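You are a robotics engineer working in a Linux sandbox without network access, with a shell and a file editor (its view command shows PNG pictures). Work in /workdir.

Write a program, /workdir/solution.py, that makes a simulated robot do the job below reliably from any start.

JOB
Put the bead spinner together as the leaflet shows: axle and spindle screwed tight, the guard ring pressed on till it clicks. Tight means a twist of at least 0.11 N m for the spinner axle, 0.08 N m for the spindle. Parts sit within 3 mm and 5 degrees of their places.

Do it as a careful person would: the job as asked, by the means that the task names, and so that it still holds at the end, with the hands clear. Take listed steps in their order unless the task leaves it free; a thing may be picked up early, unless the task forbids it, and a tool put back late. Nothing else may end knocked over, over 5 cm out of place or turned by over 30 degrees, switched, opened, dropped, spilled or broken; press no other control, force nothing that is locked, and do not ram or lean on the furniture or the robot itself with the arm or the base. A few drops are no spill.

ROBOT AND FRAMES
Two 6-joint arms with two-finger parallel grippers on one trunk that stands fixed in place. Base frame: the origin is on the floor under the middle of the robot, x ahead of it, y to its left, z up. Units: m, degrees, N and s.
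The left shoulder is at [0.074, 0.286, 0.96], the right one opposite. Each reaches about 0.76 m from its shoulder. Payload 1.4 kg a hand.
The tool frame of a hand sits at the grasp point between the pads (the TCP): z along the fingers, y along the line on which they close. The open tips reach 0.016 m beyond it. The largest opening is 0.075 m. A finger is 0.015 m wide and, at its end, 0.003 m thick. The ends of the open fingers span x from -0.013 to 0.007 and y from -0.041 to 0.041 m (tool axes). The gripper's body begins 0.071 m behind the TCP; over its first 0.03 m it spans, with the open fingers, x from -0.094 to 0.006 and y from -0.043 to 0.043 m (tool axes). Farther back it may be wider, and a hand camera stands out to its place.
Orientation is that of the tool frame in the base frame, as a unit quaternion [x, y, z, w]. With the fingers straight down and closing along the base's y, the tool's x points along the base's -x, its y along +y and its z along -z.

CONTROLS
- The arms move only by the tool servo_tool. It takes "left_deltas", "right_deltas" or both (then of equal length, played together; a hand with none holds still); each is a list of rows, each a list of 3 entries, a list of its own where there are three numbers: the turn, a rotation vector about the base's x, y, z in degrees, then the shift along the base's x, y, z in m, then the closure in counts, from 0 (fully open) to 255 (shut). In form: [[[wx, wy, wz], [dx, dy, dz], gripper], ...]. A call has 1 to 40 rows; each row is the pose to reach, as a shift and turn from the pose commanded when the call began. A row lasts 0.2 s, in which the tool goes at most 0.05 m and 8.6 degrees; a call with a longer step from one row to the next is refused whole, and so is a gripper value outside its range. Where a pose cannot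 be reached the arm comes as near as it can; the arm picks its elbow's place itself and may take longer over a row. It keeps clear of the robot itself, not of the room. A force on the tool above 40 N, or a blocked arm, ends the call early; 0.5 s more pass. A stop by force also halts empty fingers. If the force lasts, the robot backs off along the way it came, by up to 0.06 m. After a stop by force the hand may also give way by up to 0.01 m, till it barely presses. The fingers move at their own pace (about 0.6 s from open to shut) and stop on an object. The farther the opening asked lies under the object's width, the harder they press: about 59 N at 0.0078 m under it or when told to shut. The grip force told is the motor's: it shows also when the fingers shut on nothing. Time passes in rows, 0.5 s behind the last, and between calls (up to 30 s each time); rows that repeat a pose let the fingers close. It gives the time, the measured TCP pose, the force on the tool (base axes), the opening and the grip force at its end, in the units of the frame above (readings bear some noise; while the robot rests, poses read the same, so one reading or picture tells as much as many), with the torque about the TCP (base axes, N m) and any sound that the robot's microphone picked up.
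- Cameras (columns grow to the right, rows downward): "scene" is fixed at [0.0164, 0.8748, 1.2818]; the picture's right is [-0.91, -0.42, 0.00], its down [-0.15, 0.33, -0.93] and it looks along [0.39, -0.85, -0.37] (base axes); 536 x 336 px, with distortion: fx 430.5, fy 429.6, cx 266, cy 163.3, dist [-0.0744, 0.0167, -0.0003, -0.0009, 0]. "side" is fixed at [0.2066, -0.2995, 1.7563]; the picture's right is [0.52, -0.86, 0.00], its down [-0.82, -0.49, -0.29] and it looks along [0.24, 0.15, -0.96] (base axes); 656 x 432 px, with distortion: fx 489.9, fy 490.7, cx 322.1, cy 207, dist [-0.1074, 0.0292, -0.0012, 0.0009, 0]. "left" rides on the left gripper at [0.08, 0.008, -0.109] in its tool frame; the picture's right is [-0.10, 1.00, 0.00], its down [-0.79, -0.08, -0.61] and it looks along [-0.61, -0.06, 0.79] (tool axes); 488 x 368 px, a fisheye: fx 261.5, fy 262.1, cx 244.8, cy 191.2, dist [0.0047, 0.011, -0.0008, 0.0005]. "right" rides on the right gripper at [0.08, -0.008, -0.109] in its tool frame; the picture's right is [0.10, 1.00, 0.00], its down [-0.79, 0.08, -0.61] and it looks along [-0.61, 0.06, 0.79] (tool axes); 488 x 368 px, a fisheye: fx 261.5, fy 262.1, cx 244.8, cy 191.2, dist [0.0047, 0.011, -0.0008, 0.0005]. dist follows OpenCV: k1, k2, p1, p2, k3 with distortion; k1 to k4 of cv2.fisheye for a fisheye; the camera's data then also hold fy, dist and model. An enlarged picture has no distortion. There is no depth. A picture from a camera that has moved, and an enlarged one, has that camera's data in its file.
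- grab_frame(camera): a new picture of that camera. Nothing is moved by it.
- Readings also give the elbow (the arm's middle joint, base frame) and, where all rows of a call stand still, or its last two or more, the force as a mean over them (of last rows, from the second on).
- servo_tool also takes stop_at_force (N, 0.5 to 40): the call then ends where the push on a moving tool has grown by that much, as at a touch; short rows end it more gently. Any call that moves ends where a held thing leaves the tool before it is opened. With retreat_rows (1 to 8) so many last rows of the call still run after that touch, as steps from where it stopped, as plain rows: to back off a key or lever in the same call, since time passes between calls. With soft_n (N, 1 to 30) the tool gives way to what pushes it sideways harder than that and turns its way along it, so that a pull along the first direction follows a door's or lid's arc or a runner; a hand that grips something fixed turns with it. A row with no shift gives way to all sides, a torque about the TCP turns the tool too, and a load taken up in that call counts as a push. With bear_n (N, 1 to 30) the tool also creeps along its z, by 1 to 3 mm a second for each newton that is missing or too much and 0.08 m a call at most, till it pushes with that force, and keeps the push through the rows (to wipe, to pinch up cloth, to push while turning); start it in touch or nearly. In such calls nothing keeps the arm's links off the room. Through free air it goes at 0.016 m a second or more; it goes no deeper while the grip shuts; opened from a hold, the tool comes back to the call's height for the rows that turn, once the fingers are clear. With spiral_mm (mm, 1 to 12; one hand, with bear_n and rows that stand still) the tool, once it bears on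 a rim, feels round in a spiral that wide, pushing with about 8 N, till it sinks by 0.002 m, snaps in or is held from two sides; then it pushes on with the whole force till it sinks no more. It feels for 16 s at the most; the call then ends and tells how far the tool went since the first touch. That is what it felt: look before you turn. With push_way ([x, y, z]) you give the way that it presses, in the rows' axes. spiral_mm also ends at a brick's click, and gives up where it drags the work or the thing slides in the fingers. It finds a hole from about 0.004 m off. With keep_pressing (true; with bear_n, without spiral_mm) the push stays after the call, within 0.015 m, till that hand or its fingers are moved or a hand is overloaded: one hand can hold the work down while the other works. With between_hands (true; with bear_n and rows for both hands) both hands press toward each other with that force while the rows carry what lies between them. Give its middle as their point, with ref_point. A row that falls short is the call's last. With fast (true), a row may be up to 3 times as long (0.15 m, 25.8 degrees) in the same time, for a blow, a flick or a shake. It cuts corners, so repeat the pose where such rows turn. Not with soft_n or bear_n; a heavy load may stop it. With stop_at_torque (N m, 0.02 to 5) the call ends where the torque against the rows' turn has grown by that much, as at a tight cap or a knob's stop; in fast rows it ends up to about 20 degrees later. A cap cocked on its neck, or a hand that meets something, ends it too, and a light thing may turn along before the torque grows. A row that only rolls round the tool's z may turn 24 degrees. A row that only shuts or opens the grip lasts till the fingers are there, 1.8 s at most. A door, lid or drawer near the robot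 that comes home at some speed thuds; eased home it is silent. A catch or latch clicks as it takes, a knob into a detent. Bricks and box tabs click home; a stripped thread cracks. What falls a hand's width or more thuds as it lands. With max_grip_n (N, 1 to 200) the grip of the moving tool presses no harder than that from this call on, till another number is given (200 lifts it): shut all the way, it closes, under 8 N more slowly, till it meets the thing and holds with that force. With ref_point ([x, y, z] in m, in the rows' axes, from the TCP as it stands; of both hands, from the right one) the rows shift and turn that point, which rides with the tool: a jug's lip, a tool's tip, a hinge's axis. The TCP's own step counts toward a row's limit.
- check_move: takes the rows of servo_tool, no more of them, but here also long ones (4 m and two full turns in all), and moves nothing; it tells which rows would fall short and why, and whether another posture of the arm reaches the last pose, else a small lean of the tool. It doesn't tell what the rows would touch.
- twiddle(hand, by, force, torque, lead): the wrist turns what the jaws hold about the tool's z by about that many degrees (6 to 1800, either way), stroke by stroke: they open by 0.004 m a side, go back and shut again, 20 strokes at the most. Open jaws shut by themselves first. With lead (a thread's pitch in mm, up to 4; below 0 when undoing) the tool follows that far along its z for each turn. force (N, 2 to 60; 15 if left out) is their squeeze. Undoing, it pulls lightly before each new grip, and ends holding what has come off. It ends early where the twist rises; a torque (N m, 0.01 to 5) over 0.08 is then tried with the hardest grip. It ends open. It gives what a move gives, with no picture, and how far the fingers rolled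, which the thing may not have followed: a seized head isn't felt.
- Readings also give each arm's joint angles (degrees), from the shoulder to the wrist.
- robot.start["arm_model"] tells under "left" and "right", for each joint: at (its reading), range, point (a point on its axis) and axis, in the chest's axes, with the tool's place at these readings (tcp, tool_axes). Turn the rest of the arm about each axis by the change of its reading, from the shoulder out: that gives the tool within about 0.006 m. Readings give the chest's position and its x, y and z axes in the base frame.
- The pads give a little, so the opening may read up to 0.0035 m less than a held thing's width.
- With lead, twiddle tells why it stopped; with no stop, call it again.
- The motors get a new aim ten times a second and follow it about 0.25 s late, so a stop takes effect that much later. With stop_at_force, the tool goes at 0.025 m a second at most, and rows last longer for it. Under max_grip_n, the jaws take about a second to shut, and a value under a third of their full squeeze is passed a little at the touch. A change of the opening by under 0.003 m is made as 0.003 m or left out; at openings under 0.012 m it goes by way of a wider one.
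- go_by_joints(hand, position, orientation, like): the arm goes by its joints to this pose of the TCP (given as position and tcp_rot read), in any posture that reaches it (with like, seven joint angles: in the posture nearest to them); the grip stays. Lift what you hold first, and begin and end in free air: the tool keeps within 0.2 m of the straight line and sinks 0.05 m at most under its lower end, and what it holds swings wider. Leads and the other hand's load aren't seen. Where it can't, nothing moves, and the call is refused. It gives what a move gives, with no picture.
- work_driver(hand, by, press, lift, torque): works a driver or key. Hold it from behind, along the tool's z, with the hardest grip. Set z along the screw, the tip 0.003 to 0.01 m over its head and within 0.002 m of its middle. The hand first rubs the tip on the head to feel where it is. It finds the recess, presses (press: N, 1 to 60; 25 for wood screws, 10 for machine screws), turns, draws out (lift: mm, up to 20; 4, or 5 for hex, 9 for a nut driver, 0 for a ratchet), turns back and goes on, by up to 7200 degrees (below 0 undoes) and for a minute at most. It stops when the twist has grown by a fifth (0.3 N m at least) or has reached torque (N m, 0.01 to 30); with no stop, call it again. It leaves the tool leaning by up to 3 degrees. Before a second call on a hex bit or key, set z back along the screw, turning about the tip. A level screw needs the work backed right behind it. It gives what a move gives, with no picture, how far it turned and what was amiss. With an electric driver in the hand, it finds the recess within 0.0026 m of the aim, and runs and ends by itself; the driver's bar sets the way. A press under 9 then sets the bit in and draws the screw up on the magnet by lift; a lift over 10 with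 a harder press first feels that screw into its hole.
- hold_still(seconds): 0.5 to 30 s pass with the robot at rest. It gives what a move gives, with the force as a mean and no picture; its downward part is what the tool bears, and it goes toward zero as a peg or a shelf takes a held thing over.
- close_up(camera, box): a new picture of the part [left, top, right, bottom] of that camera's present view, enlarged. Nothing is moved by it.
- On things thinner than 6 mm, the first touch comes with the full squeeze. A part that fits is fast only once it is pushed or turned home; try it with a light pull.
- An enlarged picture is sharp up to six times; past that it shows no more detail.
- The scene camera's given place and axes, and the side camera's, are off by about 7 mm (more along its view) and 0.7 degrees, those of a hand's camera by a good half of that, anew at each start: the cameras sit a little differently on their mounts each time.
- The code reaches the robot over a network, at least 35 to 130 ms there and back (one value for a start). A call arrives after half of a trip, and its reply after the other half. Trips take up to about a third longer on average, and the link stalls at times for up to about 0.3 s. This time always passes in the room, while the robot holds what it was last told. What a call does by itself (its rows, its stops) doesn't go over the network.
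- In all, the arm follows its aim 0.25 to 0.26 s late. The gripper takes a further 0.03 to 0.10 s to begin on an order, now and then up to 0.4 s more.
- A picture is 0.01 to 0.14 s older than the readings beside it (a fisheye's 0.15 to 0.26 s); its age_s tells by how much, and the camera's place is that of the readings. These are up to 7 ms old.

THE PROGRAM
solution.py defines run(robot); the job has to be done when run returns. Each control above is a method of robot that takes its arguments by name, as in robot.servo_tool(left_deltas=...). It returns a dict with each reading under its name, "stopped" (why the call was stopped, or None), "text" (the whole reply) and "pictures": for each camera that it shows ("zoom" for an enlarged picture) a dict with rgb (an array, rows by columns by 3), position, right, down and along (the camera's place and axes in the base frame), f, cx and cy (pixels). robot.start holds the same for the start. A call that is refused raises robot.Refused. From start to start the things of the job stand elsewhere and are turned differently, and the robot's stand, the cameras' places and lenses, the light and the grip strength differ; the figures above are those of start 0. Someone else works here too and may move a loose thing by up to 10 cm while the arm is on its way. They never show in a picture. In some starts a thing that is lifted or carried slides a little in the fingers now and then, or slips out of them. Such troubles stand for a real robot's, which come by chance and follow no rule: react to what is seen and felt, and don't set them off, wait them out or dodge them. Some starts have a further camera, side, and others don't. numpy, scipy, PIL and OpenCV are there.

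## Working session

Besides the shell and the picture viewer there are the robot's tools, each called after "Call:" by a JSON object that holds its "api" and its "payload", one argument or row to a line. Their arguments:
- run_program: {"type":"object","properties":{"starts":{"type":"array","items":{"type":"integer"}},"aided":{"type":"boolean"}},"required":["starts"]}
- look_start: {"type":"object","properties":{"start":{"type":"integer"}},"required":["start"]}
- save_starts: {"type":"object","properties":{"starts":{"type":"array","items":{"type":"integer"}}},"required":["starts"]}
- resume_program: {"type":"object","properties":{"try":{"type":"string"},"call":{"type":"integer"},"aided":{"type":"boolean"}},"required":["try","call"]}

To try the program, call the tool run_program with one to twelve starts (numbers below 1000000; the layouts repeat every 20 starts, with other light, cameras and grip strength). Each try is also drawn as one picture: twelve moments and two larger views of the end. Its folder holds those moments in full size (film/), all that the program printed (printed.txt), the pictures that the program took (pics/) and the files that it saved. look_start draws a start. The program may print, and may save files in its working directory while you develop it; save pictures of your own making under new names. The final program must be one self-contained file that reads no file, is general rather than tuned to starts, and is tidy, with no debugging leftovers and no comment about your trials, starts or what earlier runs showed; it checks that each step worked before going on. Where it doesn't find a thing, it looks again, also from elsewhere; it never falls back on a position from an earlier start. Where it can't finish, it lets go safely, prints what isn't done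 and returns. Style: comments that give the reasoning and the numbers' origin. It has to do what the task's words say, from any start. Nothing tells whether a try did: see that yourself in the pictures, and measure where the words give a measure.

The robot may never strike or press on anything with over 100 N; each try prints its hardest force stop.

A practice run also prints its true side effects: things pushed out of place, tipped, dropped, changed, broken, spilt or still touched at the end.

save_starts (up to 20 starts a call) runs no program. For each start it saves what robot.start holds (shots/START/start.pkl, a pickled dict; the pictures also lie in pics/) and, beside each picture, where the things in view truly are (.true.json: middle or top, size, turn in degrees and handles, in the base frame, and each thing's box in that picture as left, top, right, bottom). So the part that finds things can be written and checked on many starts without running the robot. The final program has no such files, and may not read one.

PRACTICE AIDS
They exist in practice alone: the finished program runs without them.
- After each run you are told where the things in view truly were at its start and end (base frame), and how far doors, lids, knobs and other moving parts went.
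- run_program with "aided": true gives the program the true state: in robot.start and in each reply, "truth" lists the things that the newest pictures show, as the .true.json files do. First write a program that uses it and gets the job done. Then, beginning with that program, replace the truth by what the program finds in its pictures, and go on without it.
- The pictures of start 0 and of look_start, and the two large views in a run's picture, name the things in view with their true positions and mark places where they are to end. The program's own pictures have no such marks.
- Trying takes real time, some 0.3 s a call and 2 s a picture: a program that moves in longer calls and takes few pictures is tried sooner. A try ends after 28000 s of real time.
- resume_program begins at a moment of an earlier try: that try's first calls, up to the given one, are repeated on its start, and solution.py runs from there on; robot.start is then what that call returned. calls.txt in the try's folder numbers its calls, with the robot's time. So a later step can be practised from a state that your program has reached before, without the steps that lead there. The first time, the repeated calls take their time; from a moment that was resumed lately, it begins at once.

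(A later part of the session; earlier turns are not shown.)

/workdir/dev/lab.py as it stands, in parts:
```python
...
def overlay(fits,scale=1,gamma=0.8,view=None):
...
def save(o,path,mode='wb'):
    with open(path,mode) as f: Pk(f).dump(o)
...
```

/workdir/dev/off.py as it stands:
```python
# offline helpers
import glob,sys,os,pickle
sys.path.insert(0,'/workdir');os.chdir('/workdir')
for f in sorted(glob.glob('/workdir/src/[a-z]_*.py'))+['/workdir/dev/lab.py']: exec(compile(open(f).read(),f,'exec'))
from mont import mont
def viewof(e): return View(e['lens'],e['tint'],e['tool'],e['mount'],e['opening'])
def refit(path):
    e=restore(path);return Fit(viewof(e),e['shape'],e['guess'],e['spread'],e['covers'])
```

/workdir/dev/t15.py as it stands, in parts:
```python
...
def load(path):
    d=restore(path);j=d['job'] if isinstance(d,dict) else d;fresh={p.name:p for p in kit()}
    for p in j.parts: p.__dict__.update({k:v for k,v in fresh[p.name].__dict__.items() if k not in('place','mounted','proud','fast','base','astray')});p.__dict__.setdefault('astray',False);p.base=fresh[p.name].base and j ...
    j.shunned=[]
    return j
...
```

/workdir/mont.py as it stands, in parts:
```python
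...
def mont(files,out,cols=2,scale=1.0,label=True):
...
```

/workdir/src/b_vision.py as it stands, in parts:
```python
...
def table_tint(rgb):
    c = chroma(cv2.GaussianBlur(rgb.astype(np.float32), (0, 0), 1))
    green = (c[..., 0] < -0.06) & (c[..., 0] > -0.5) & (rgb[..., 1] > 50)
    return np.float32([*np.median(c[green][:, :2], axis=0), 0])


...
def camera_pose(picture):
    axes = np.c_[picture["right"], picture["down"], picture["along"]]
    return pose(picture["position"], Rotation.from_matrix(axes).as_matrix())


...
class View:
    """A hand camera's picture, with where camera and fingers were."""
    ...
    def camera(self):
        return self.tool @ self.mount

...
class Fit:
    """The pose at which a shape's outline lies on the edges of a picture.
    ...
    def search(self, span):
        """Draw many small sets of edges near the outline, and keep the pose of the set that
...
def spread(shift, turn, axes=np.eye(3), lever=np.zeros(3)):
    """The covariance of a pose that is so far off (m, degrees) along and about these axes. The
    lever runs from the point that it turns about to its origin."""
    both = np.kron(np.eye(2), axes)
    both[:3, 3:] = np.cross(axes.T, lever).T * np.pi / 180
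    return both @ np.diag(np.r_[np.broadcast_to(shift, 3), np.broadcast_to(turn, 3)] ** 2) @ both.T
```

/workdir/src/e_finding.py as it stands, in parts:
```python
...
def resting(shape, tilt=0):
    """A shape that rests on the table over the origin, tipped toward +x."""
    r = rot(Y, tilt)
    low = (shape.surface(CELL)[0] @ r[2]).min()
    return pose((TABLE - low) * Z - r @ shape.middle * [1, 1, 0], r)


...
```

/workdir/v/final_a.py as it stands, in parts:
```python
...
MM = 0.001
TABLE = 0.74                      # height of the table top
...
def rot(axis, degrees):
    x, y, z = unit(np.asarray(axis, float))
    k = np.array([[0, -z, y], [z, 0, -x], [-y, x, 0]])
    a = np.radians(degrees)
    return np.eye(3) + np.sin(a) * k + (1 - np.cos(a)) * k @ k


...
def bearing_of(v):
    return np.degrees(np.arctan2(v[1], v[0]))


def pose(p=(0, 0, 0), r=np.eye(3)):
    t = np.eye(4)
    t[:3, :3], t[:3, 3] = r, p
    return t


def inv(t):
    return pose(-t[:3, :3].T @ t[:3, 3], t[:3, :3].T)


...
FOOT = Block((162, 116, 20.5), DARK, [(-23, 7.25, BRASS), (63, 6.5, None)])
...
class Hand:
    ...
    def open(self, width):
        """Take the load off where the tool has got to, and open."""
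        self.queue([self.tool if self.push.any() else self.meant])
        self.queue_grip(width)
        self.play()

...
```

```bash
cd /workdir; cat mont.py; awk '$2>560 && $2<720' runs/063_start307/calls.txt | awk '{printf "%s:%s:%s ",$1,$2,substr($4,1,1)}'; echo; ls runs/063_start307/pics | grep png | tr '\n' ' ' | cut -c1-6000 | tail -c 1900; echo;  awk '$2>660' runs/063_start304/calls.txt | awk '{printf "%s:%s:%s ",$1,$2,substr($4,1,1)}'
```

```text
import sys
from PIL import Image, ImageDraw
def mont(files,out,cols=2,scale=1.0,label=True):
    ims=[Image.open(f).convert('RGB') if isinstance(f,str) else Image.fromarray(f) for f in files]
    ims=[i.resize((int(i.width*scale),int(i.height*scale)),Image.LANCZOS) for i in ims]
    w=max(i.width for i in ims);h=max(i.height for i in ims)
    rows=(len(ims)+cols-1)//cols
    M=Image.new('RGB',(w*cols,h*rows))
    d=ImageDraw.Draw(M)
    for k,i in enumerate(ims):
        M.paste(i,((k%cols)*w,(k//cols)*h))
        if label: d.text(((k%cols)*w+3,(k//cols)*h+3),files[k][-32:] if isinstance(files[k],str) else str(k),fill=(255,255,0))
    M.save(out)
if __name__=='__main__':
    mont(sys.argv[4:],sys.argv[1],int(sys.argv[2]),float(sys.argv[3]))
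326:561.0:s 327:562.0:s 328:562.9:s 329:565.7:s 330:568.1:s 331:568.2:c 332:575.6:s 333:575.7:g 334:576.6:c 335:577.6:s 336:578.6:s 337:579.6:s 338:579.6:c 339:579.8:c 340:581.0:s 341:582.0:s 342:582.1:c 343:583.2:s 344:584.1:s 345:585.1:s 346:586.1:s 347:587.9:s 348:589.9:s 349:590.0:c 350:591.0:s 351:591.1:c 352:592.2:s 353:593.1:s 354:594.1:s 355:595.1:s 356:596.9:s 357:598.5:s 358:599.7:s 359:599.7:g 360:600.7:c 361:600.9:c 362:602.8:s 363:606.8:s 364:606.9:g 365:610.8:s 366:610.9:g 367:614.7:s 368:614.7:g 369:617.6:s 370:622.3:s 371:622.4:g 372:625.5:s 373:625.9:g 374:628.0:s 375:628.0:g 376:636.0:s 377:640.5:s 378:640.5:c 379:642.7:s 380:644.8:s 381:644.9:g 382:648.0:s 383:648.1:g 384:651.0:s 385:651.1:g 386:654.8:s 387:659.6:s 388:659.7:g 389:663.7:s 390:663.8:g 391:665.9:s 392:666.0:g 393:674.6:s 394:679.2:s 395:679.3:c 396:682.4:s 397:682.5:c 398:684.7:s 399:687.0:s 400:687.0:g 401:690.2:s 402:690.2:g 403:693.2:s 404:693.2:g 405:696.9:s 406:701.8:s 407:701.9:g 408:705.0:s 409:705.1:g 410:707.2:s 411:707.3:g 412:716.1:s 
ng 069_zoom.png 078_zoom.png 080_left.png 081_zoom.png 085_zoom.png 086_zoom.png 089_zoom.png 095_left.png 096_zoom.png 099_left.png 102_zoom.png 104_zoom.png 135_left.png 136_zoom.png 139_left.png 142_zoom.png 146_zoom.png 159_left.png 172_left.png 173_zoom.png 178_zoom.png 183_zoom.png 188_zoom.png 190_left.png 191_zoom.png 193_zoom.png 194_zoom.png 197_zoom.png 205_left.png 206_zoom.png 210_zoom.png 213_zoom.png 217_zoom.png 219_left.png 220_zoom.png 221_zoom.png 222_zoom.png 226_zoom.png 227_zoom.png 232_zoom.png 240_left.png 241_zoom.png 245_zoom.png 247_zoom.png 252_zoom.png 254_left.png 255_zoom.png 260_zoom.png 261_zoom.png 263_zoom.png 268_left.png 269_zoom.png 273_zoom.png 276_zoom.png 280_zoom.png 282_left.png 283_zoom.png 288_zoom.png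 300_left.png 301_zoom.png 305_zoom.png 307_zoom.png 311_zoom.png 314_left.png 315_zoom.png 320_zoom.png 321_zoom.png 325_zoom.png 333_left.png 334_zoom.png 338_zoom.png 340_zoom.png 355_left.png 356_zoom.png 358_zoom.png 362_zoom.png 365_zoom.png 371_zoom.png 373_left.png 374_zoom.png 378_zoom.png 379_zoom.png 382_zoom.png 390_zoom.png 392_zoom.png 400_left.png 401_zoom.png 402_zoom.png 405_left.png 407_left.png 409_left.png 413_right.png 415_right.png 417_right.png 420_zoom.png 423_left.png 425_left.png 427_left.png 431_right.png 433_right.png 435_right.png 438_zoom.png 440_zoom.png 443_left.png 445_left.png 447_left.png 451_right.png 453_right.png 455_right.png 458_zoom.png 461_left.png 463_left.png 465_left.png 469_right.png 471_right.png 473_right.png 476_zoom.png 479_left.png 481_left.png 483_left.png 487_right.png 489_right.png 491_right.png 494_zoom.png 497_left.png 499_left.png 501_left.png 505_right.png 507_right.png 509_right.png 512_zoom.png 515_left.png 517_left.png 519_left.png 522_right.png 524_right.png 527_right.png 530_zoom.png 533_left.png 535_left.png 537_left.png 540_right.png 542_right.png 544_right.png 

345:660.2:s 346:661.2:s 347:661.3:c 348:662.4:s 349:664.2:s 350:665.8:s 351:667.8:s 352:667.8:g 353:668.0:c 354:673.0:s 355:673.0:c 356:676.8:s 357:679.6:s 358:680.6:s 359:680.7:c 360:682.4:s 361:682.4:c 362:684.5:s 363:686.5:s 364:688.9:s 365:692.1:s 366:693.3:s 367:695.1:s 368:698.1:s 369:703.0:s 370:703.0:g 371:706.2:s 372:706.3:g 373:708.4:s 374:708.5:g 375:713.2:s 376:717.1:s 377:717.1:g 378:720.3:s 379:720.4:g 380:722.4:s 381:722.5:g 382:728.1:s 383:732.7:s 384:732.8:g 385:736.2:s 386:736.3:g 387:738.5:s 388:738.5:g 389:742.5:s 390:746.6:s 391:746.7:g 392:749.9:s 393:749.9:g 394:752.0:s 395:752.1:g 396:757.0:s 397:758.1:s 398:761.2:s 399:766.1:s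 400:766.2:g 401:769.3:s 402:769.4:g 403:771.5:s 404:771.6:g 405:775.7:s 406:779.6:s 407:779.7:g 408:783.6:s 409:783.7:g 410:785.8:s 411:785.9:g 412:792.4:s 413:797.2:s 414:797.3:g 415:800.5:s 416:800.5:g 417:802.7:s 418:802.8:g 419:807.5:s 420:811.3:s 421:811.4:g 422:814.5:s 423:814.6:g 424:816.7:s 425:816.8:g 426:822.4:s 427:827.0:s 428:827.1:g 429:830.5:s 430:830.6:g 431:832.7:s 432:832.8:g 433:836.7:s 434:840.8:s 435:840.9:g 436:844.8:s 437:844.9:g 438:847.0:s 439:847.1:g 440:852.7:s 441:857.5:s 442:857.6:g 443:860.7:s 444:860.8:g 445:863.0:s 446:863.0:g 447:867.2:s 448:871.0:s 449:871.1:g 450:875.1:s 451:875.1:g 452:877.2:s 453:877.3:g 454:883.1:s 455:884.3:s 456:887.3:s 457:892.2:s 458:892.2:g 459:895.4:s 460:895.5:g 461:897.6:s 462:897.7:g 463:902.4:s 464:906.2:s 465:906.3:g 466:909.5:s 467:909.6:g 468:911.7:s 469:911.8:g 470:917.5:s 471:922.1:s 472:922.2:g 473:925.6:s 474:925.7:g 475:927.8:s 476:927.9:g 477:931.8:s 478:935.9:s 479:935.9:g 480:939.8:s 481:939.9:g 482:942.0:s 483:942.0:g 484:947.7:s 485:952.5:s 486:952.6:g 487:955.8:s 488:955.9:g 489:958.0:s 490:958.1:g 491:962.2:s 492:966.1:s 493:966.2:g 494:970.1:s 495:970.2:g 496:972.3:s 497:972.4:g 498:978.8:s 499:983.6:s 500:983.7:g 501:986.9:s 502:987.0:g 503:989.1:s 504:989.2:g 505:993.8:s 506:997.7:s 507:997.8:g 508:1000.9:s 509:1001.0:g 510:1003.0:s 511:1003.1:g 512:1008.7:s 513:1013.3:s 514:1013.4:g 515:1016.7:s 516:1016.8:g 517:1018.9:s 518:1019.0:g 519:1023.0:s 520:1027.1:s 521:1027.2:g 522:1030.3:s 523:1030.3:g 524:1032.4:s 525:1032.5:g 526:1037.8:s 527:1039.0:s 528:1042.0:s 529:1046.9:s 530:1047.0:g 531:1050.2:s 532:1050.3:g 533:1052.5:s 534:1052.5:g 535:1056.7:s 536:1060.6:s 537:1060.7:g 538:1064.7:s 539:1064.8:g 540:1066.9:s 541:1067.0:g 542:1074.7:s 543:1079.6:s 544:1079.6:g 545:1082.8:s 546:1082.9:g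 547:1085.1:s 548:1085.2:g 549:1090.3:s 550:1094.2:s 551:1094.3:g 552:1097.4:s 553:1097.5:g 554:1099.6:s 555:1099.7:g 556:1105.9:s 557:1110.6:s 558:1110.6:g 559:1114.1:s 560:1114.2:g 561:1116.3:s 562:1116.4:g 563:1120.3:s 564:1124.4:s 565:1124.5:g 566:1127.6:s 567:1127.7:g 568:1129.8:s 569:1129.9:g 570:1135.6:s 571:1140.7:s 572:1140.8:g 573:1143.9:s 574:1144.0:g 575:1146.3:s 576:1146.4:g 577:1150.6:s 578:1154.5:s 579:1154.6:g 580:1158.9:s 581:1159.0:g 582:1161.2:s 583:1161.2:g 584:1167.9:s 585:1169.1:s 586:1170.1:s 587:1171.1:s 588:1172.1:s 589:1174.0:s 590:1175.6:s 591:1177.8:s 592:1177.9:c 593:1181.2:s 594:1186.1:s 595:1186.1:g 596:1189.3:s 597:1189.4:g 598:1191.6:s 599:1191.6:g 600:1197.1:s 601:1201.0:s 602:1201.1:g 603:1204.3:s 604:1204.4:g 605:1206.6:s 606:1206.7:g 607:1215.8:s 
```

```bash
cd /workdir; cat > pm.py <<'E'
# pm.py RUN_startS out cols scale call call ...   : montage of the pictures taken at these calls (a-b ranges)
import sys,glob
from mont import mont
from PIL import Image
import numpy as np
run='runs/'+sys.argv[1]
calls=[int(l.split()[0]) for l in open(run+'/calls.txt') if 'grab_frame' in l or 'close_up' in l]
pics=[p for p in sorted(glob.glob(run+'/pics/*.png')) if '/000_' not in p]
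assert len(calls)==len(pics),(len(calls),len(pics))
want=[]
for a in sys.argv[5:]:
    lo,hi=(map(int,a.split('-')) if '-' in a else (int(a),int(a)))
    want+=[(c,p) for c,p in zip(calls,pics) if lo<=c<=hi]
print(want)
S=int(400*float(sys.argv[4]))
ims=[]
for c,p in want:
    im=Image.open(p).convert('RGB');k=S/max(im.size);im=im.resize((int(im.width*k),int(im.height*k)),Image.LANCZOS)
    ims.append((255*(np.array(im)/255.)**0.8).astype(np.uint8))
mont(ims,'v/%s.png'%sys.argv[2],int(sys.argv[3]))
E
python pm.py 063_start307 a 4 0.9 331-361 378 395-397; python pm.py 063_start304 b 4 0.9 353-381 592
```

```text
[(331, 'runs/063_start307/pics/371_zoom.png'), (333, 'runs/063_start307/pics/373_left.png'), (334, 'runs/063_start307/pics/374_zoom.png'), (338, 'runs/063_start307/pics/378_zoom.png'), (339, 'runs/063_start307/pics/379_zoom.png'), (342, 'runs/063_start307/pics/382_zoom.png'), (349, 'runs/063_start307/pics/390_zoom.png'), (351, 'runs/063_start307/pics/392_zoom.png'), (359, 'runs/063_start307/pics/400_left.png'), (360, 'runs/063_start307/pics/401_zoom.png'), (361, 'runs/063_start307/pics/402_zoom.png'), (378, 'runs/063_start307/pics/420_zoom.png'), (395, 'runs/063_start307/pics/438_zoom.png'), (397, 'runs/063_start307/pics/440_zoom.png')]
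[(353, 'runs/063_start304/pics/395_zoom.png'), (355, 'runs/063_start304/pics/397_zoom.png'), (359, 'runs/063_start304/pics/401_zoom.png'), (361, 'runs/063_start304/pics/403_zoom.png'), (370, 'runs/063_start304/pics/413_left.png'), (372, 'runs/063_start304/pics/415_left.png'), (374, 'runs/063_start304/pics/417_left.png'), (377, 'runs/063_start304/pics/420_right.png'), (379, 'runs/063_start304/pics/422_right.png'), (381, 'runs/063_start304/pics/424_right.png'), (592, 'runs/063_start304/pics/644_zoom.png')]
```

View /workdir/v/a.png

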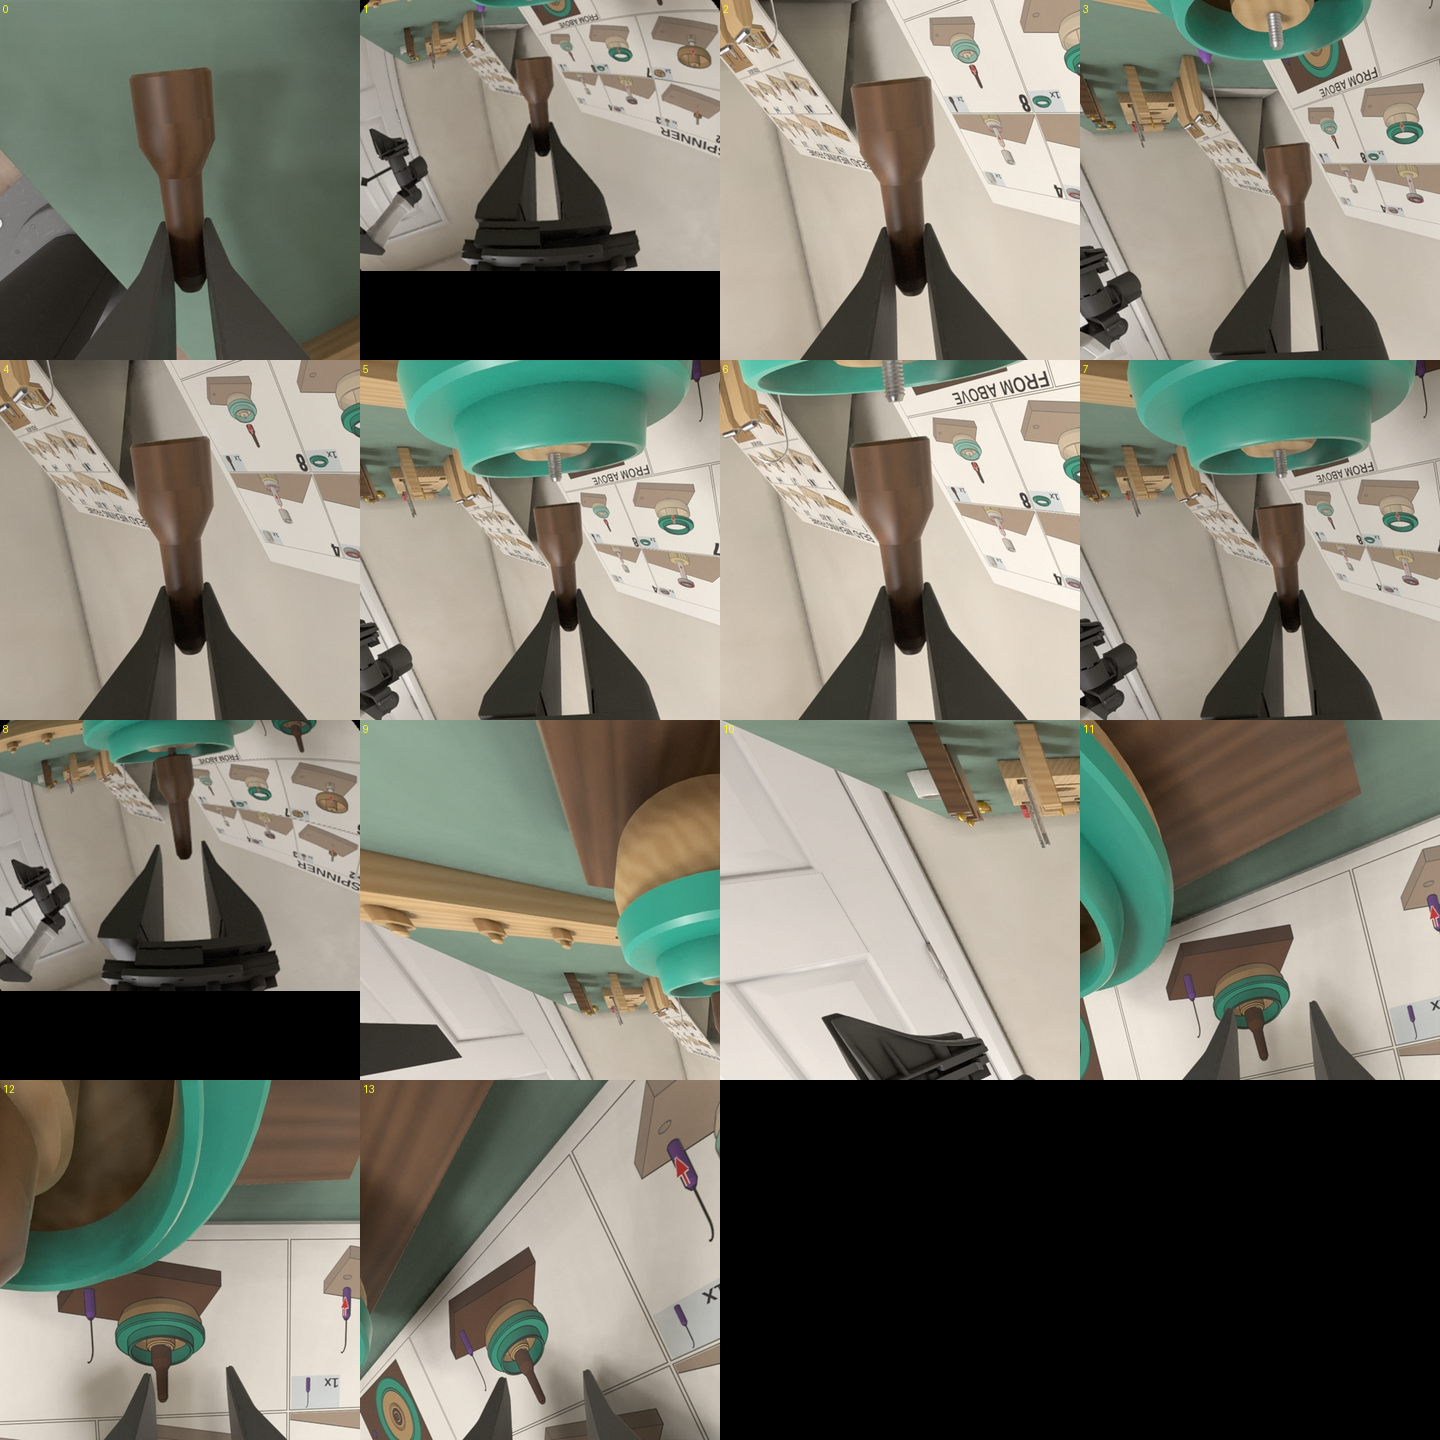

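View /workdir/v/b.png

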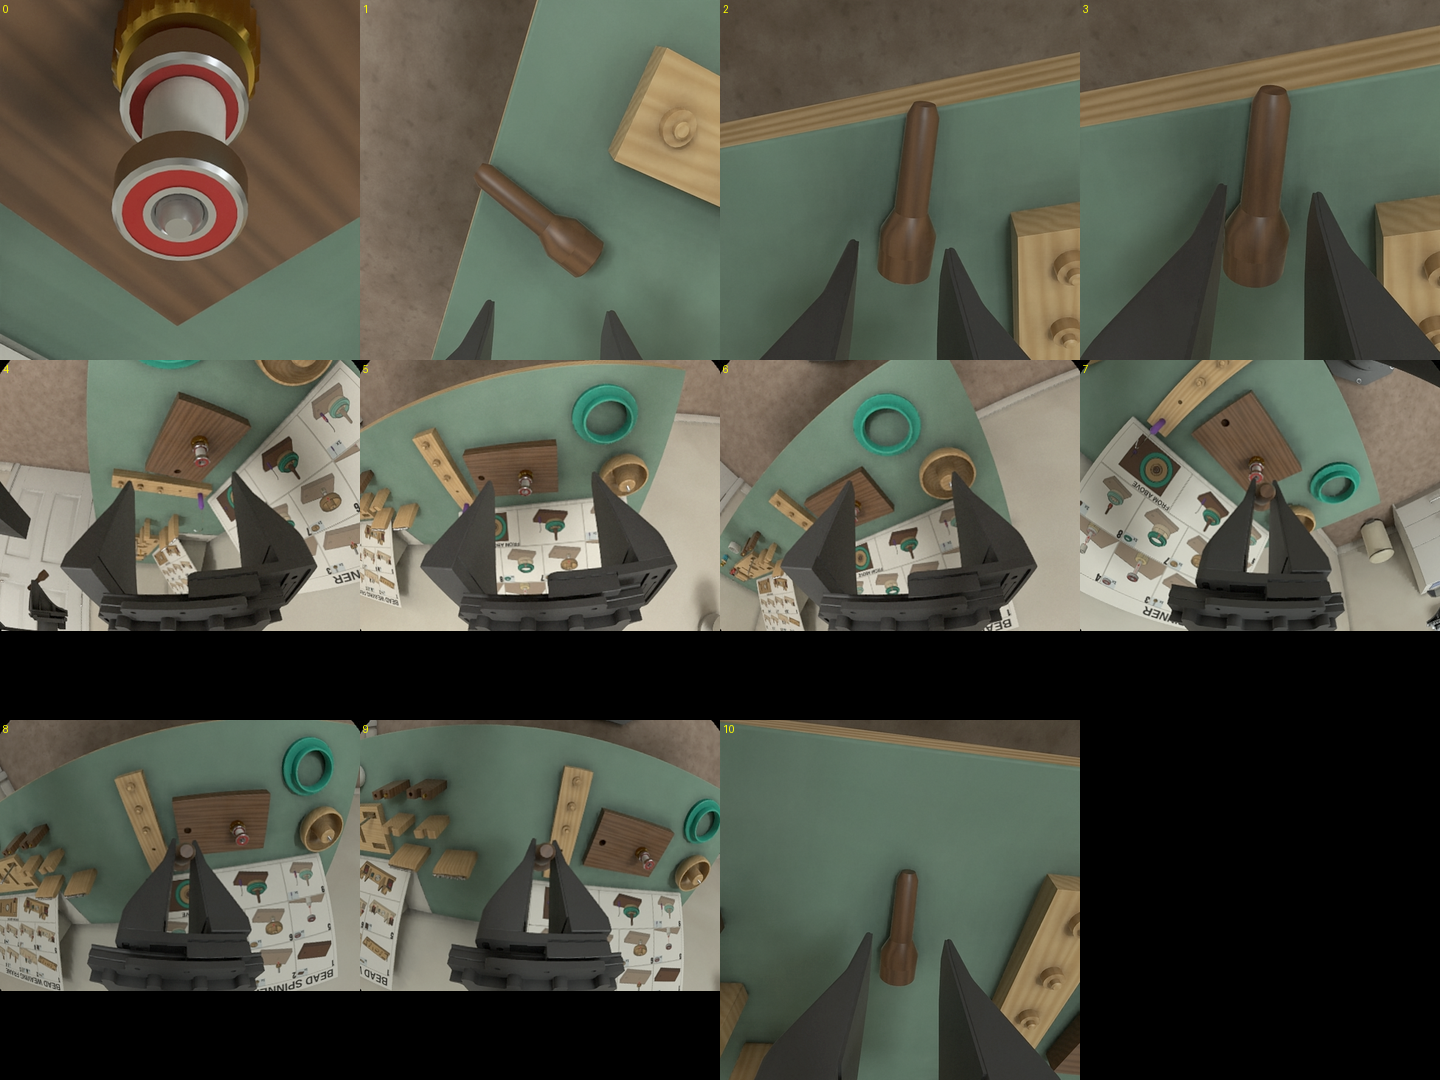

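```bash
cd /workdir; cat runs/063_start307/pics/400_left.json; cat > dev/raw.py <<'E'
exec(open('/workdir/dev/off.py').read())
import json
from PIL import Image
def rawpic(path):
    d=json.load(open(path[:-4]+'.json'));d['rgb']=np.array(Image.open(path).convert('RGB'));return d
def rawview(run,name,opening=0.03,side=None):
    side=side or name.split('_')[1]
    s=rawpic('runs/%s/pics/000_%s.png'%(run,side));p=rawpic('runs/%s/pics/%s.png'%(run,name))
    y=1 if side=='left' else -1
    mount=camera_pose(dict(position=[0.08,0.008*y,-0.109],right=[-0.1*y,1,0],down=[-0.79,-0.08*y,-0.61],along=[-0.61,-0.06*y,0.79]))
    return View(p,table_tint(s['rgb']),camera_pose(p)@inv(mount),mount,opening)
E
cat > dev/t54.py <<'E'
exec(open('/workdir/dev/raw.py').read())
v=rawview('063_start307','400_left')
f=search([v],FOOT,[resting(FOOT)],rise=8*MM)
print(f.merit,f.support,f.count,f.pose[:3,3],bearing_of(f.pose[:3,0]))
true=pose([0.515,0.098,TABLE],rot(Z,93))
g=Fit(v,FOOT,true,spread(4*MM,2));print(g.support,g.count)
Image.fromarray(overlay([f,g],2)).save('v/a.png')
E
python dev/t54.py; python pm.py 063_start302 b 5 0.7 560-682 | cut -c1-1500
```

```text
{"position": [0.4413, 0.187, 0.8454], "right": [0.8394, 0.5357, 0.0917], "down": [-0.3104, 0.3338, 0.8901], "along": [0.4463, -0.7756, 0.4465], "f": 261.5, "cx": 244.8, "cy": 191.2, "fy": 262.1, "dist": [0.0047, 0.011, -0.0008, 0.0005], "model": "fisheye", "age_s": 0.203}0.5402778281885035 0.6470588235294118 85 [ 0.39 -0.1   0.73] 5.044801837474898
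0.0 0
[(561, 'runs/063_start302/pics/613_zoom.png'), (565, 'runs/063_start302/pics/617_zoom.png'), (570, 'runs/063_start302/pics/623_zoom.png'), (573, 'runs/063_start302/pics/626_zoom.png'), (580, 'runs/063_start302/pics/633_zoom.png'), (583, 'runs/063_start302/pics/636_zoom.png'), (588, 'runs/063_start302/pics/641_zoom.png'), (590, 'runs/063_start302/pics/643_zoom.png'), (597, 'runs/063_start302/pics/650_zoom.png'), (601, 'runs/063_start302/pics/654_zoom.png'), (603, 'runs/063_start302/pics/656_zoom.png'), (605, 'runs/063_start302/pics/658_right.png'), (606, 'runs/063_start302/pics/659_zoom.png'), (608, 'runs/063_start302/pics/661_zoom.png'), (609, 'runs/063_start302/pics/662_zoom.png'), (614, 'runs/063_start302/pics/667_zoom.png'), (622, 'runs/063_start302/pics/675_right.png'), (623, 'runs/063_start302/pics/676_zoom.png'), (625, 'runs/063_start302/pics/679_right.png'), (626, 'runs/063_start302/pics/680_zoom.png'), (628, 'runs/063_start302/pics/682_right.png'), (629, 'runs/063_start302/pics/683_zoom.png'), (633, 'runs/063_start302/pics/687_zoom.png'), (635, 'runs/063_start302/pics/689_zoom.png'), (642, 'runs/063_start302/pics/696_right.png'), (643, 'runs/063_start302/pics/697_zoom.png'), (645, 'runs/063_start302/pics/699_right.png'), (646, 'runs/063_start302/pics/700_zoom.png'), (650, 'runs/063_start302/pics/704_zoom.png'), (652, 'runs/063_start302/pics/706_zoom.png'), (660, 'runs/063_start302/pics/715_right.png'), (661, 'runs/063_start302/pics/716_zoom.png'), (663, 'runs/063_star
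```

View /workdir/v/a.png

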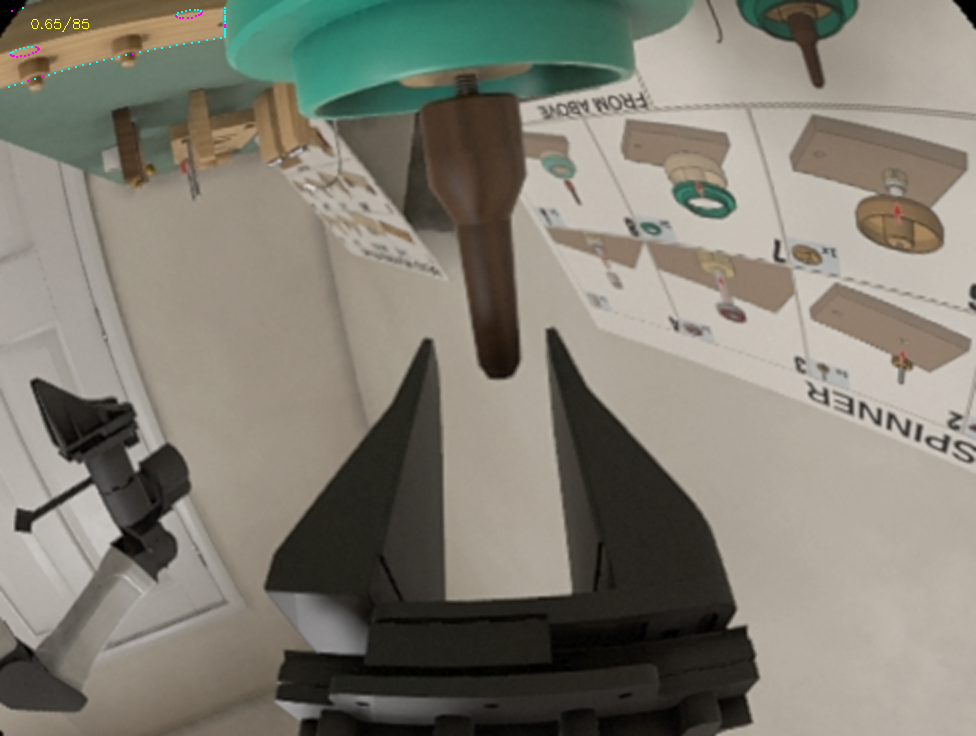

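```bash
cd /workdir; python pm.py 063_start302 b 6 0.6 470-614 >/dev/null; awk '$1>470 && $1<615' runs/063_start302/calls.txt | awk '{printf "%s:%s ",$1,substr($4,1,1)}'
```

```text
471:s 472:s 473:s 474:g 475:c 476:c 477:s 478:c 479:s 480:c 481:s 482:s 483:s 484:s 485:c 486:s 487:c 488:s 489:s 490:s 491:s 492:s 493:s 494:s 495:c 496:s 497:c 498:s 499:s 500:s 501:s 502:c 503:s 504:s 505:c 506:s 507:s 508:s 509:s 510:g 511:c 512:s 513:c 514:c 515:s 516:c 517:s 518:s 519:s 520:s 521:s 522:s 523:c 524:s 525:s 526:s 527:s 528:c 529:s 530:s 531:s 532:c 533:s 534:s 535:c 536:s 537:s 538:s 539:s 540:s 541:s 542:c 543:s 544:s 545:c 546:s 547:s 548:s 549:s 550:s 551:s 552:c 553:s 554:c 555:s 556:s 557:s 558:s 559:s 560:s 561:c 562:s 563:s 564:s 565:c 566:s 567:s 568:s 569:s 570:c 571:s 572:s 573:c 574:s 575:s 576:s 577:s 578:s 579:s 580:c 581:s 582:s 583:c 584:s 585:s 586:s 587:s 588:c 589:s 590:c 591:s 592:s 593:s 594:s 595:s 596:s 597:c 598:s 599:s 600:s 601:c 602:s 603:c 604:s 605:g 606:c 607:s 608:c 609:c 610:s 611:s 612:s 613:s 614:c 
```

View /workdir/v/b.png

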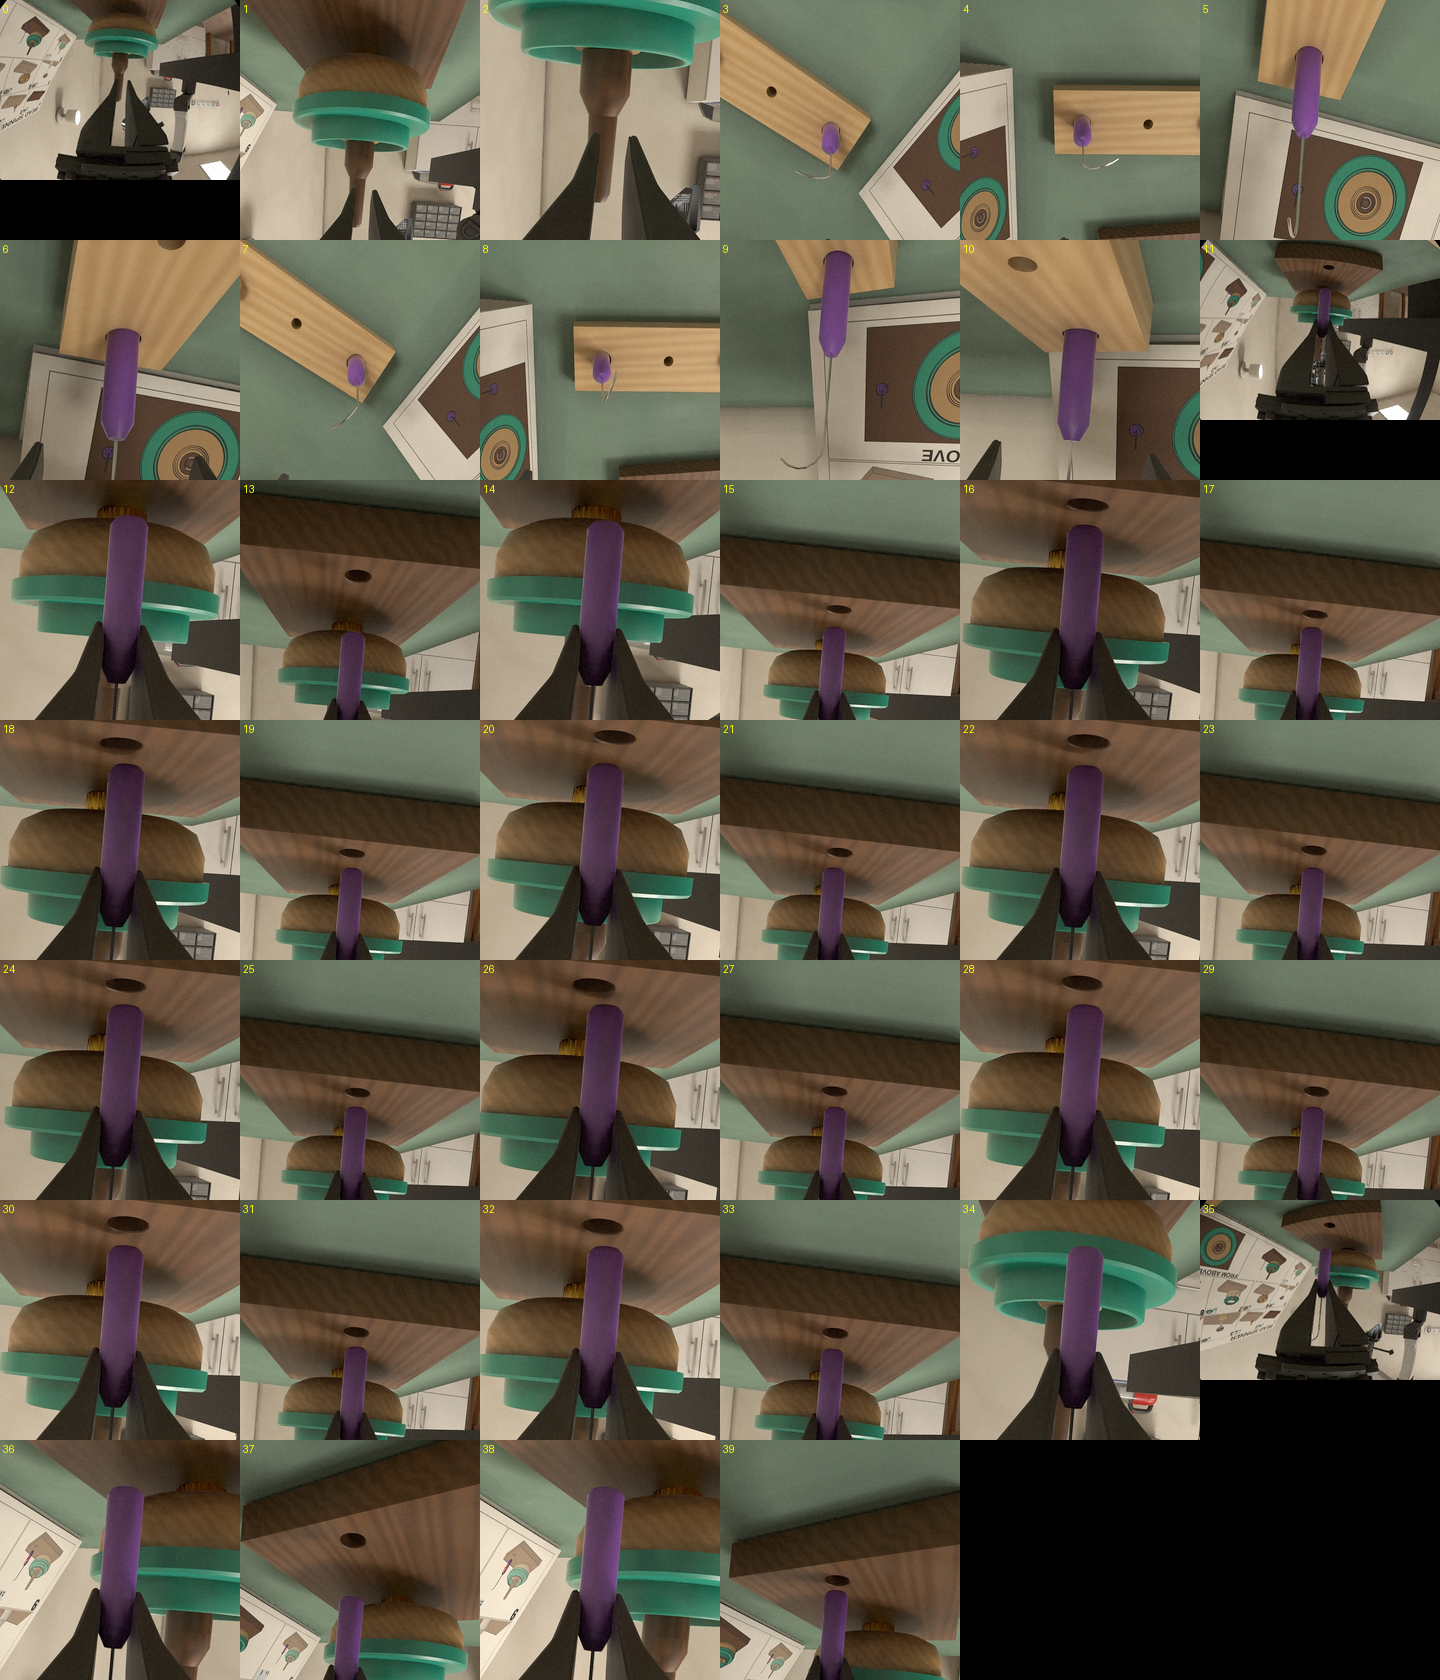

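```bash
cd /workdir; grep -h " sight " runs/06[02]_start*/log.txt | awk '{print $6}' | python -c "
import sys,numpy as np
a=np.array([[float(x) for x in l.split('/')] for l in sys.stdin]);print(len(a),np.percentile(a[:,0],[1,5,10,25,50]),np.percentile(a[:,1],[1,5,10,25,50]))
b=a[a[:,1]>100];print(len(b),np.percentile(b[:,0],[1,5,10,25,50]))"
cat > dev/t55.py <<'E'
exec(open('/workdir/dev/raw.py').read())
FT={300:(.545,-.083),301:(.5,-.033),302:(.36,-.033),303:(.441,-.143),305:(.507,-.068),306:(.399,-.102),307:(.515,.098),308:(.56,.009),309:(.488,.058),310:(.457,-.096),311:(.408,-.059)}
for s,xy in list(FT.items())[int(sys.argv[1])::2]:
    run='063_start%d'%s
    for p in sorted(glob.glob('runs/%s/pics/*_left.png'%run)+glob.glob('runs/%s/pics/*_right.png'%run)):
        n=os.path.basename(p)[:-4]
        if n.startswith('000'): continue
        v=rawview(run,n)
        if v.camera[2,2]<-0.25 : continue
        f=search([v],FOOT,[resting(FOOT)],rise=8*MM)
        if f and f.merit>0.4:
            d=np.linalg.norm(f.pose[:2,3]-xy)
            if d>0.03: print(s,n,'merit %.2f support %.2f/%d off %.2f'%(f.merit,f.support,f.count,d),flush=True)
E
export OMP_NUM_THREADS=1 OPENBLAS_NUM_THREADS=1; timeout 300 python dev/t55.py 0 & timeout 300 python dev/t55.py 1; wait
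```

```text
588 [0.6187 0.67   0.71   0.83   0.9   ] [ 29.  54.  68. 101. 135.]
442 [0.61 0.67 0.7  0.82 0.89]
301 042_left merit 0.44 support 0.37/190 off 0.07
301 530_right merit 0.40 support 0.32/174 off 0.03
300 549_left merit 0.51 support 0.55/142 off 0.05
300 601_right merit 0.57 support 0.86/56 off 0.26
303 584_right merit 0.51 support 0.57/227 off 0.05
302 524_right merit 0.44 support 0.39/198 off 0.06
302 658_right merit 0.47 support 0.50/224 off 0.04
306 515_right merit 0.43 support 0.40/153 off 0.03
305 044_right merit 0.45 support 0.46/257 off 0.05
305 311_left merit 0.47 support 0.54/107 off 0.08
308 139_right merit 0.61 support 0.51/160 off 0.07
305 349_left merit 0.42 support 0.39/188 off 0.08
305 425_left merit 0.48 support 0.58/50 off 0.33
308 258_right merit 0.70 support 0.83/115 off 0.04
305 455_left merit 0.47 support 0.56/82 off 0.39
308 276_right merit 0.65 support 0.73/120 off 0.04
305 552_right merit 0.41 support 0.33/177 off 0.04
308 349_left merit 0.48 support 0.55/115 off 0.11
308 434_left merit 0.53 support 0.76/29 off 0.21
308 467_left merit 0.46 support 0.48/87 off 0.17
307 400_left merit 0.54 support 0.65/85 off 0.23
308 564_left merit 0.56 support 0.61/131 off 0.04
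308 598_right merit 0.45 support 0.48/189 off 0.05
309 094_right merit 0.47 support 0.49/233 off 0.04
308 635_right merit 0.43 support 0.47/158 off 0.04
310 327_left merit 0.48 support 0.50/120 off 0.05
309 680_left merit 0.52 support 0.53/152 off 0.03
310 546_right merit 0.51 support 0.53/147 off 0.05
```

```bash
cd /workdir; cat > dev/t56.py <<'E'
exec(open('/workdir/dev/raw.py').read())
FT={300:(.545,-.083),301:(.5,-.033),302:(.36,-.033),303:(.441,-.143),304:(.532,-.097),305:(.507,-.068),306:(.399,-.102),307:(.515,.098),308:(.56,.009),309:(.488,.058),310:(.457,-.096),311:(.408,-.059)}
for s,xy in list(FT.items())[int(sys.argv[1])::2]:
    run='063_start%d'%s;out=[]
    ps=sorted(glob.glob('runs/%s/pics/*_left.png'%run)+glob.glob('runs/%s/pics/*_right.png'%run))[2:]
    for p in ps[:7]+(ps[-12:] if s in(307,304) else []):
        n=os.path.basename(p)[:-4]
        v=rawview(run,n,0.075)
        f=search([v],FOOT,[resting(FOOT)],rise=8*MM)
        out.append('%.2f/%.2f/%d%s'%(f.merit,f.support,f.count,'!' if np.linalg.norm(f.pose[:2,3]-xy)>0.05 else '') if f else '-')
    print(s,*out,flush=True)
E
export OMP_NUM_THREADS=1 OPENBLAS_NUM_THREADS=1; timeout 300 python dev/t56.py 0 & timeout 300 python dev/t56.py 1; wait
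```

```text
301 0.73/0.82/106 0.81/0.83/135 0.77/0.83/147 0.33/0.32/53! 0.81/0.80/89 0.81/0.87/158 0.63/0.57/136
300 0.82/0.95/106 0.81/0.86/142 0.81/0.93/153 0.45/0.56/127 0.80/0.80/90 0.82/0.88/162 0.69/0.67/145
303 0.74/0.83/94 0.82/0.92/167 0.78/0.91/107 0.56/0.52/85 0.84/0.84/113 0.75/0.71/163 0.74/0.71/125
302 0.83/0.89/76 0.84/0.86/124 0.77/0.77/56 0.68/1.00/92 0.85/0.88/148 0.78/0.86/152 0.70/0.87/100
305 0.70/0.82/102 0.79/0.87/127 0.77/0.92/114 0.53/0.59/92 0.80/0.83/86 0.72/0.71/158 0.64/0.59/140
304 0.77/0.92/106 0.76/0.87/142 0.79/0.92/152 0.61/0.75/118 0.82/0.80/91 0.84/0.88/162 0.65/0.63/84 0.77/0.83/208 0.74/0.91/157 0.69/0.70/146 0.64/0.62/91 0.67/0.60/171 0.64/0.65/113 0.70/0.78/213 0.78/0.89/149 0.56/0.53/122 0.74/0.79/91 0.79/0.85/162 0.64/0.62/85
307 0.77/0.85/131 0.83/0.83/89 0.72/0.71/158 0.73/0.82/93 0.75/0.88/129 0.77/0.87/143 0.31/0.11/79 0.41/0.47/131 0.35/0.39/147! 0.51/0.61/72 0.36/0.37/191 0.42/0.52/87! 0.35/0.41/115! 0.34/0.34/44! 0.39/0.45/75! 0.54/0.73/64! 0.29/0.26/34! 0.46/0.51/45! 0.50/0.57/88!
306 0.77/0.78/105 0.85/0.88/174 0.79/0.82/115 0.72/0.82/78 0.85/0.89/148 0.82/0.87/100 0.68/0.68/140
309 0.80/0.89/137 0.84/0.88/89 0.74/0.72/160 0.65/0.65/147 0.75/0.70/139 0.80/0.87/150 0.46/0.52/46!
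308 0.78/0.91/122 0.74/0.74/135 0.79/0.87/155 0.37/0.37/81! 0.68/0.70/124 0.47/0.35/109 0.42/0.34/77!
311 0.73/0.67/104 0.84/0.84/172 0.71/0.63/113 0.56/0.60/65 0.84/0.85/115 0.72/0.66/161 0.62/0.52/149
310 0.66/0.72/138 0.82/0.90/165 0.73/0.83/111 0.70/0.80/75 0.84/0.89/144 0.70/0.70/156 0.48/0.32/111
```

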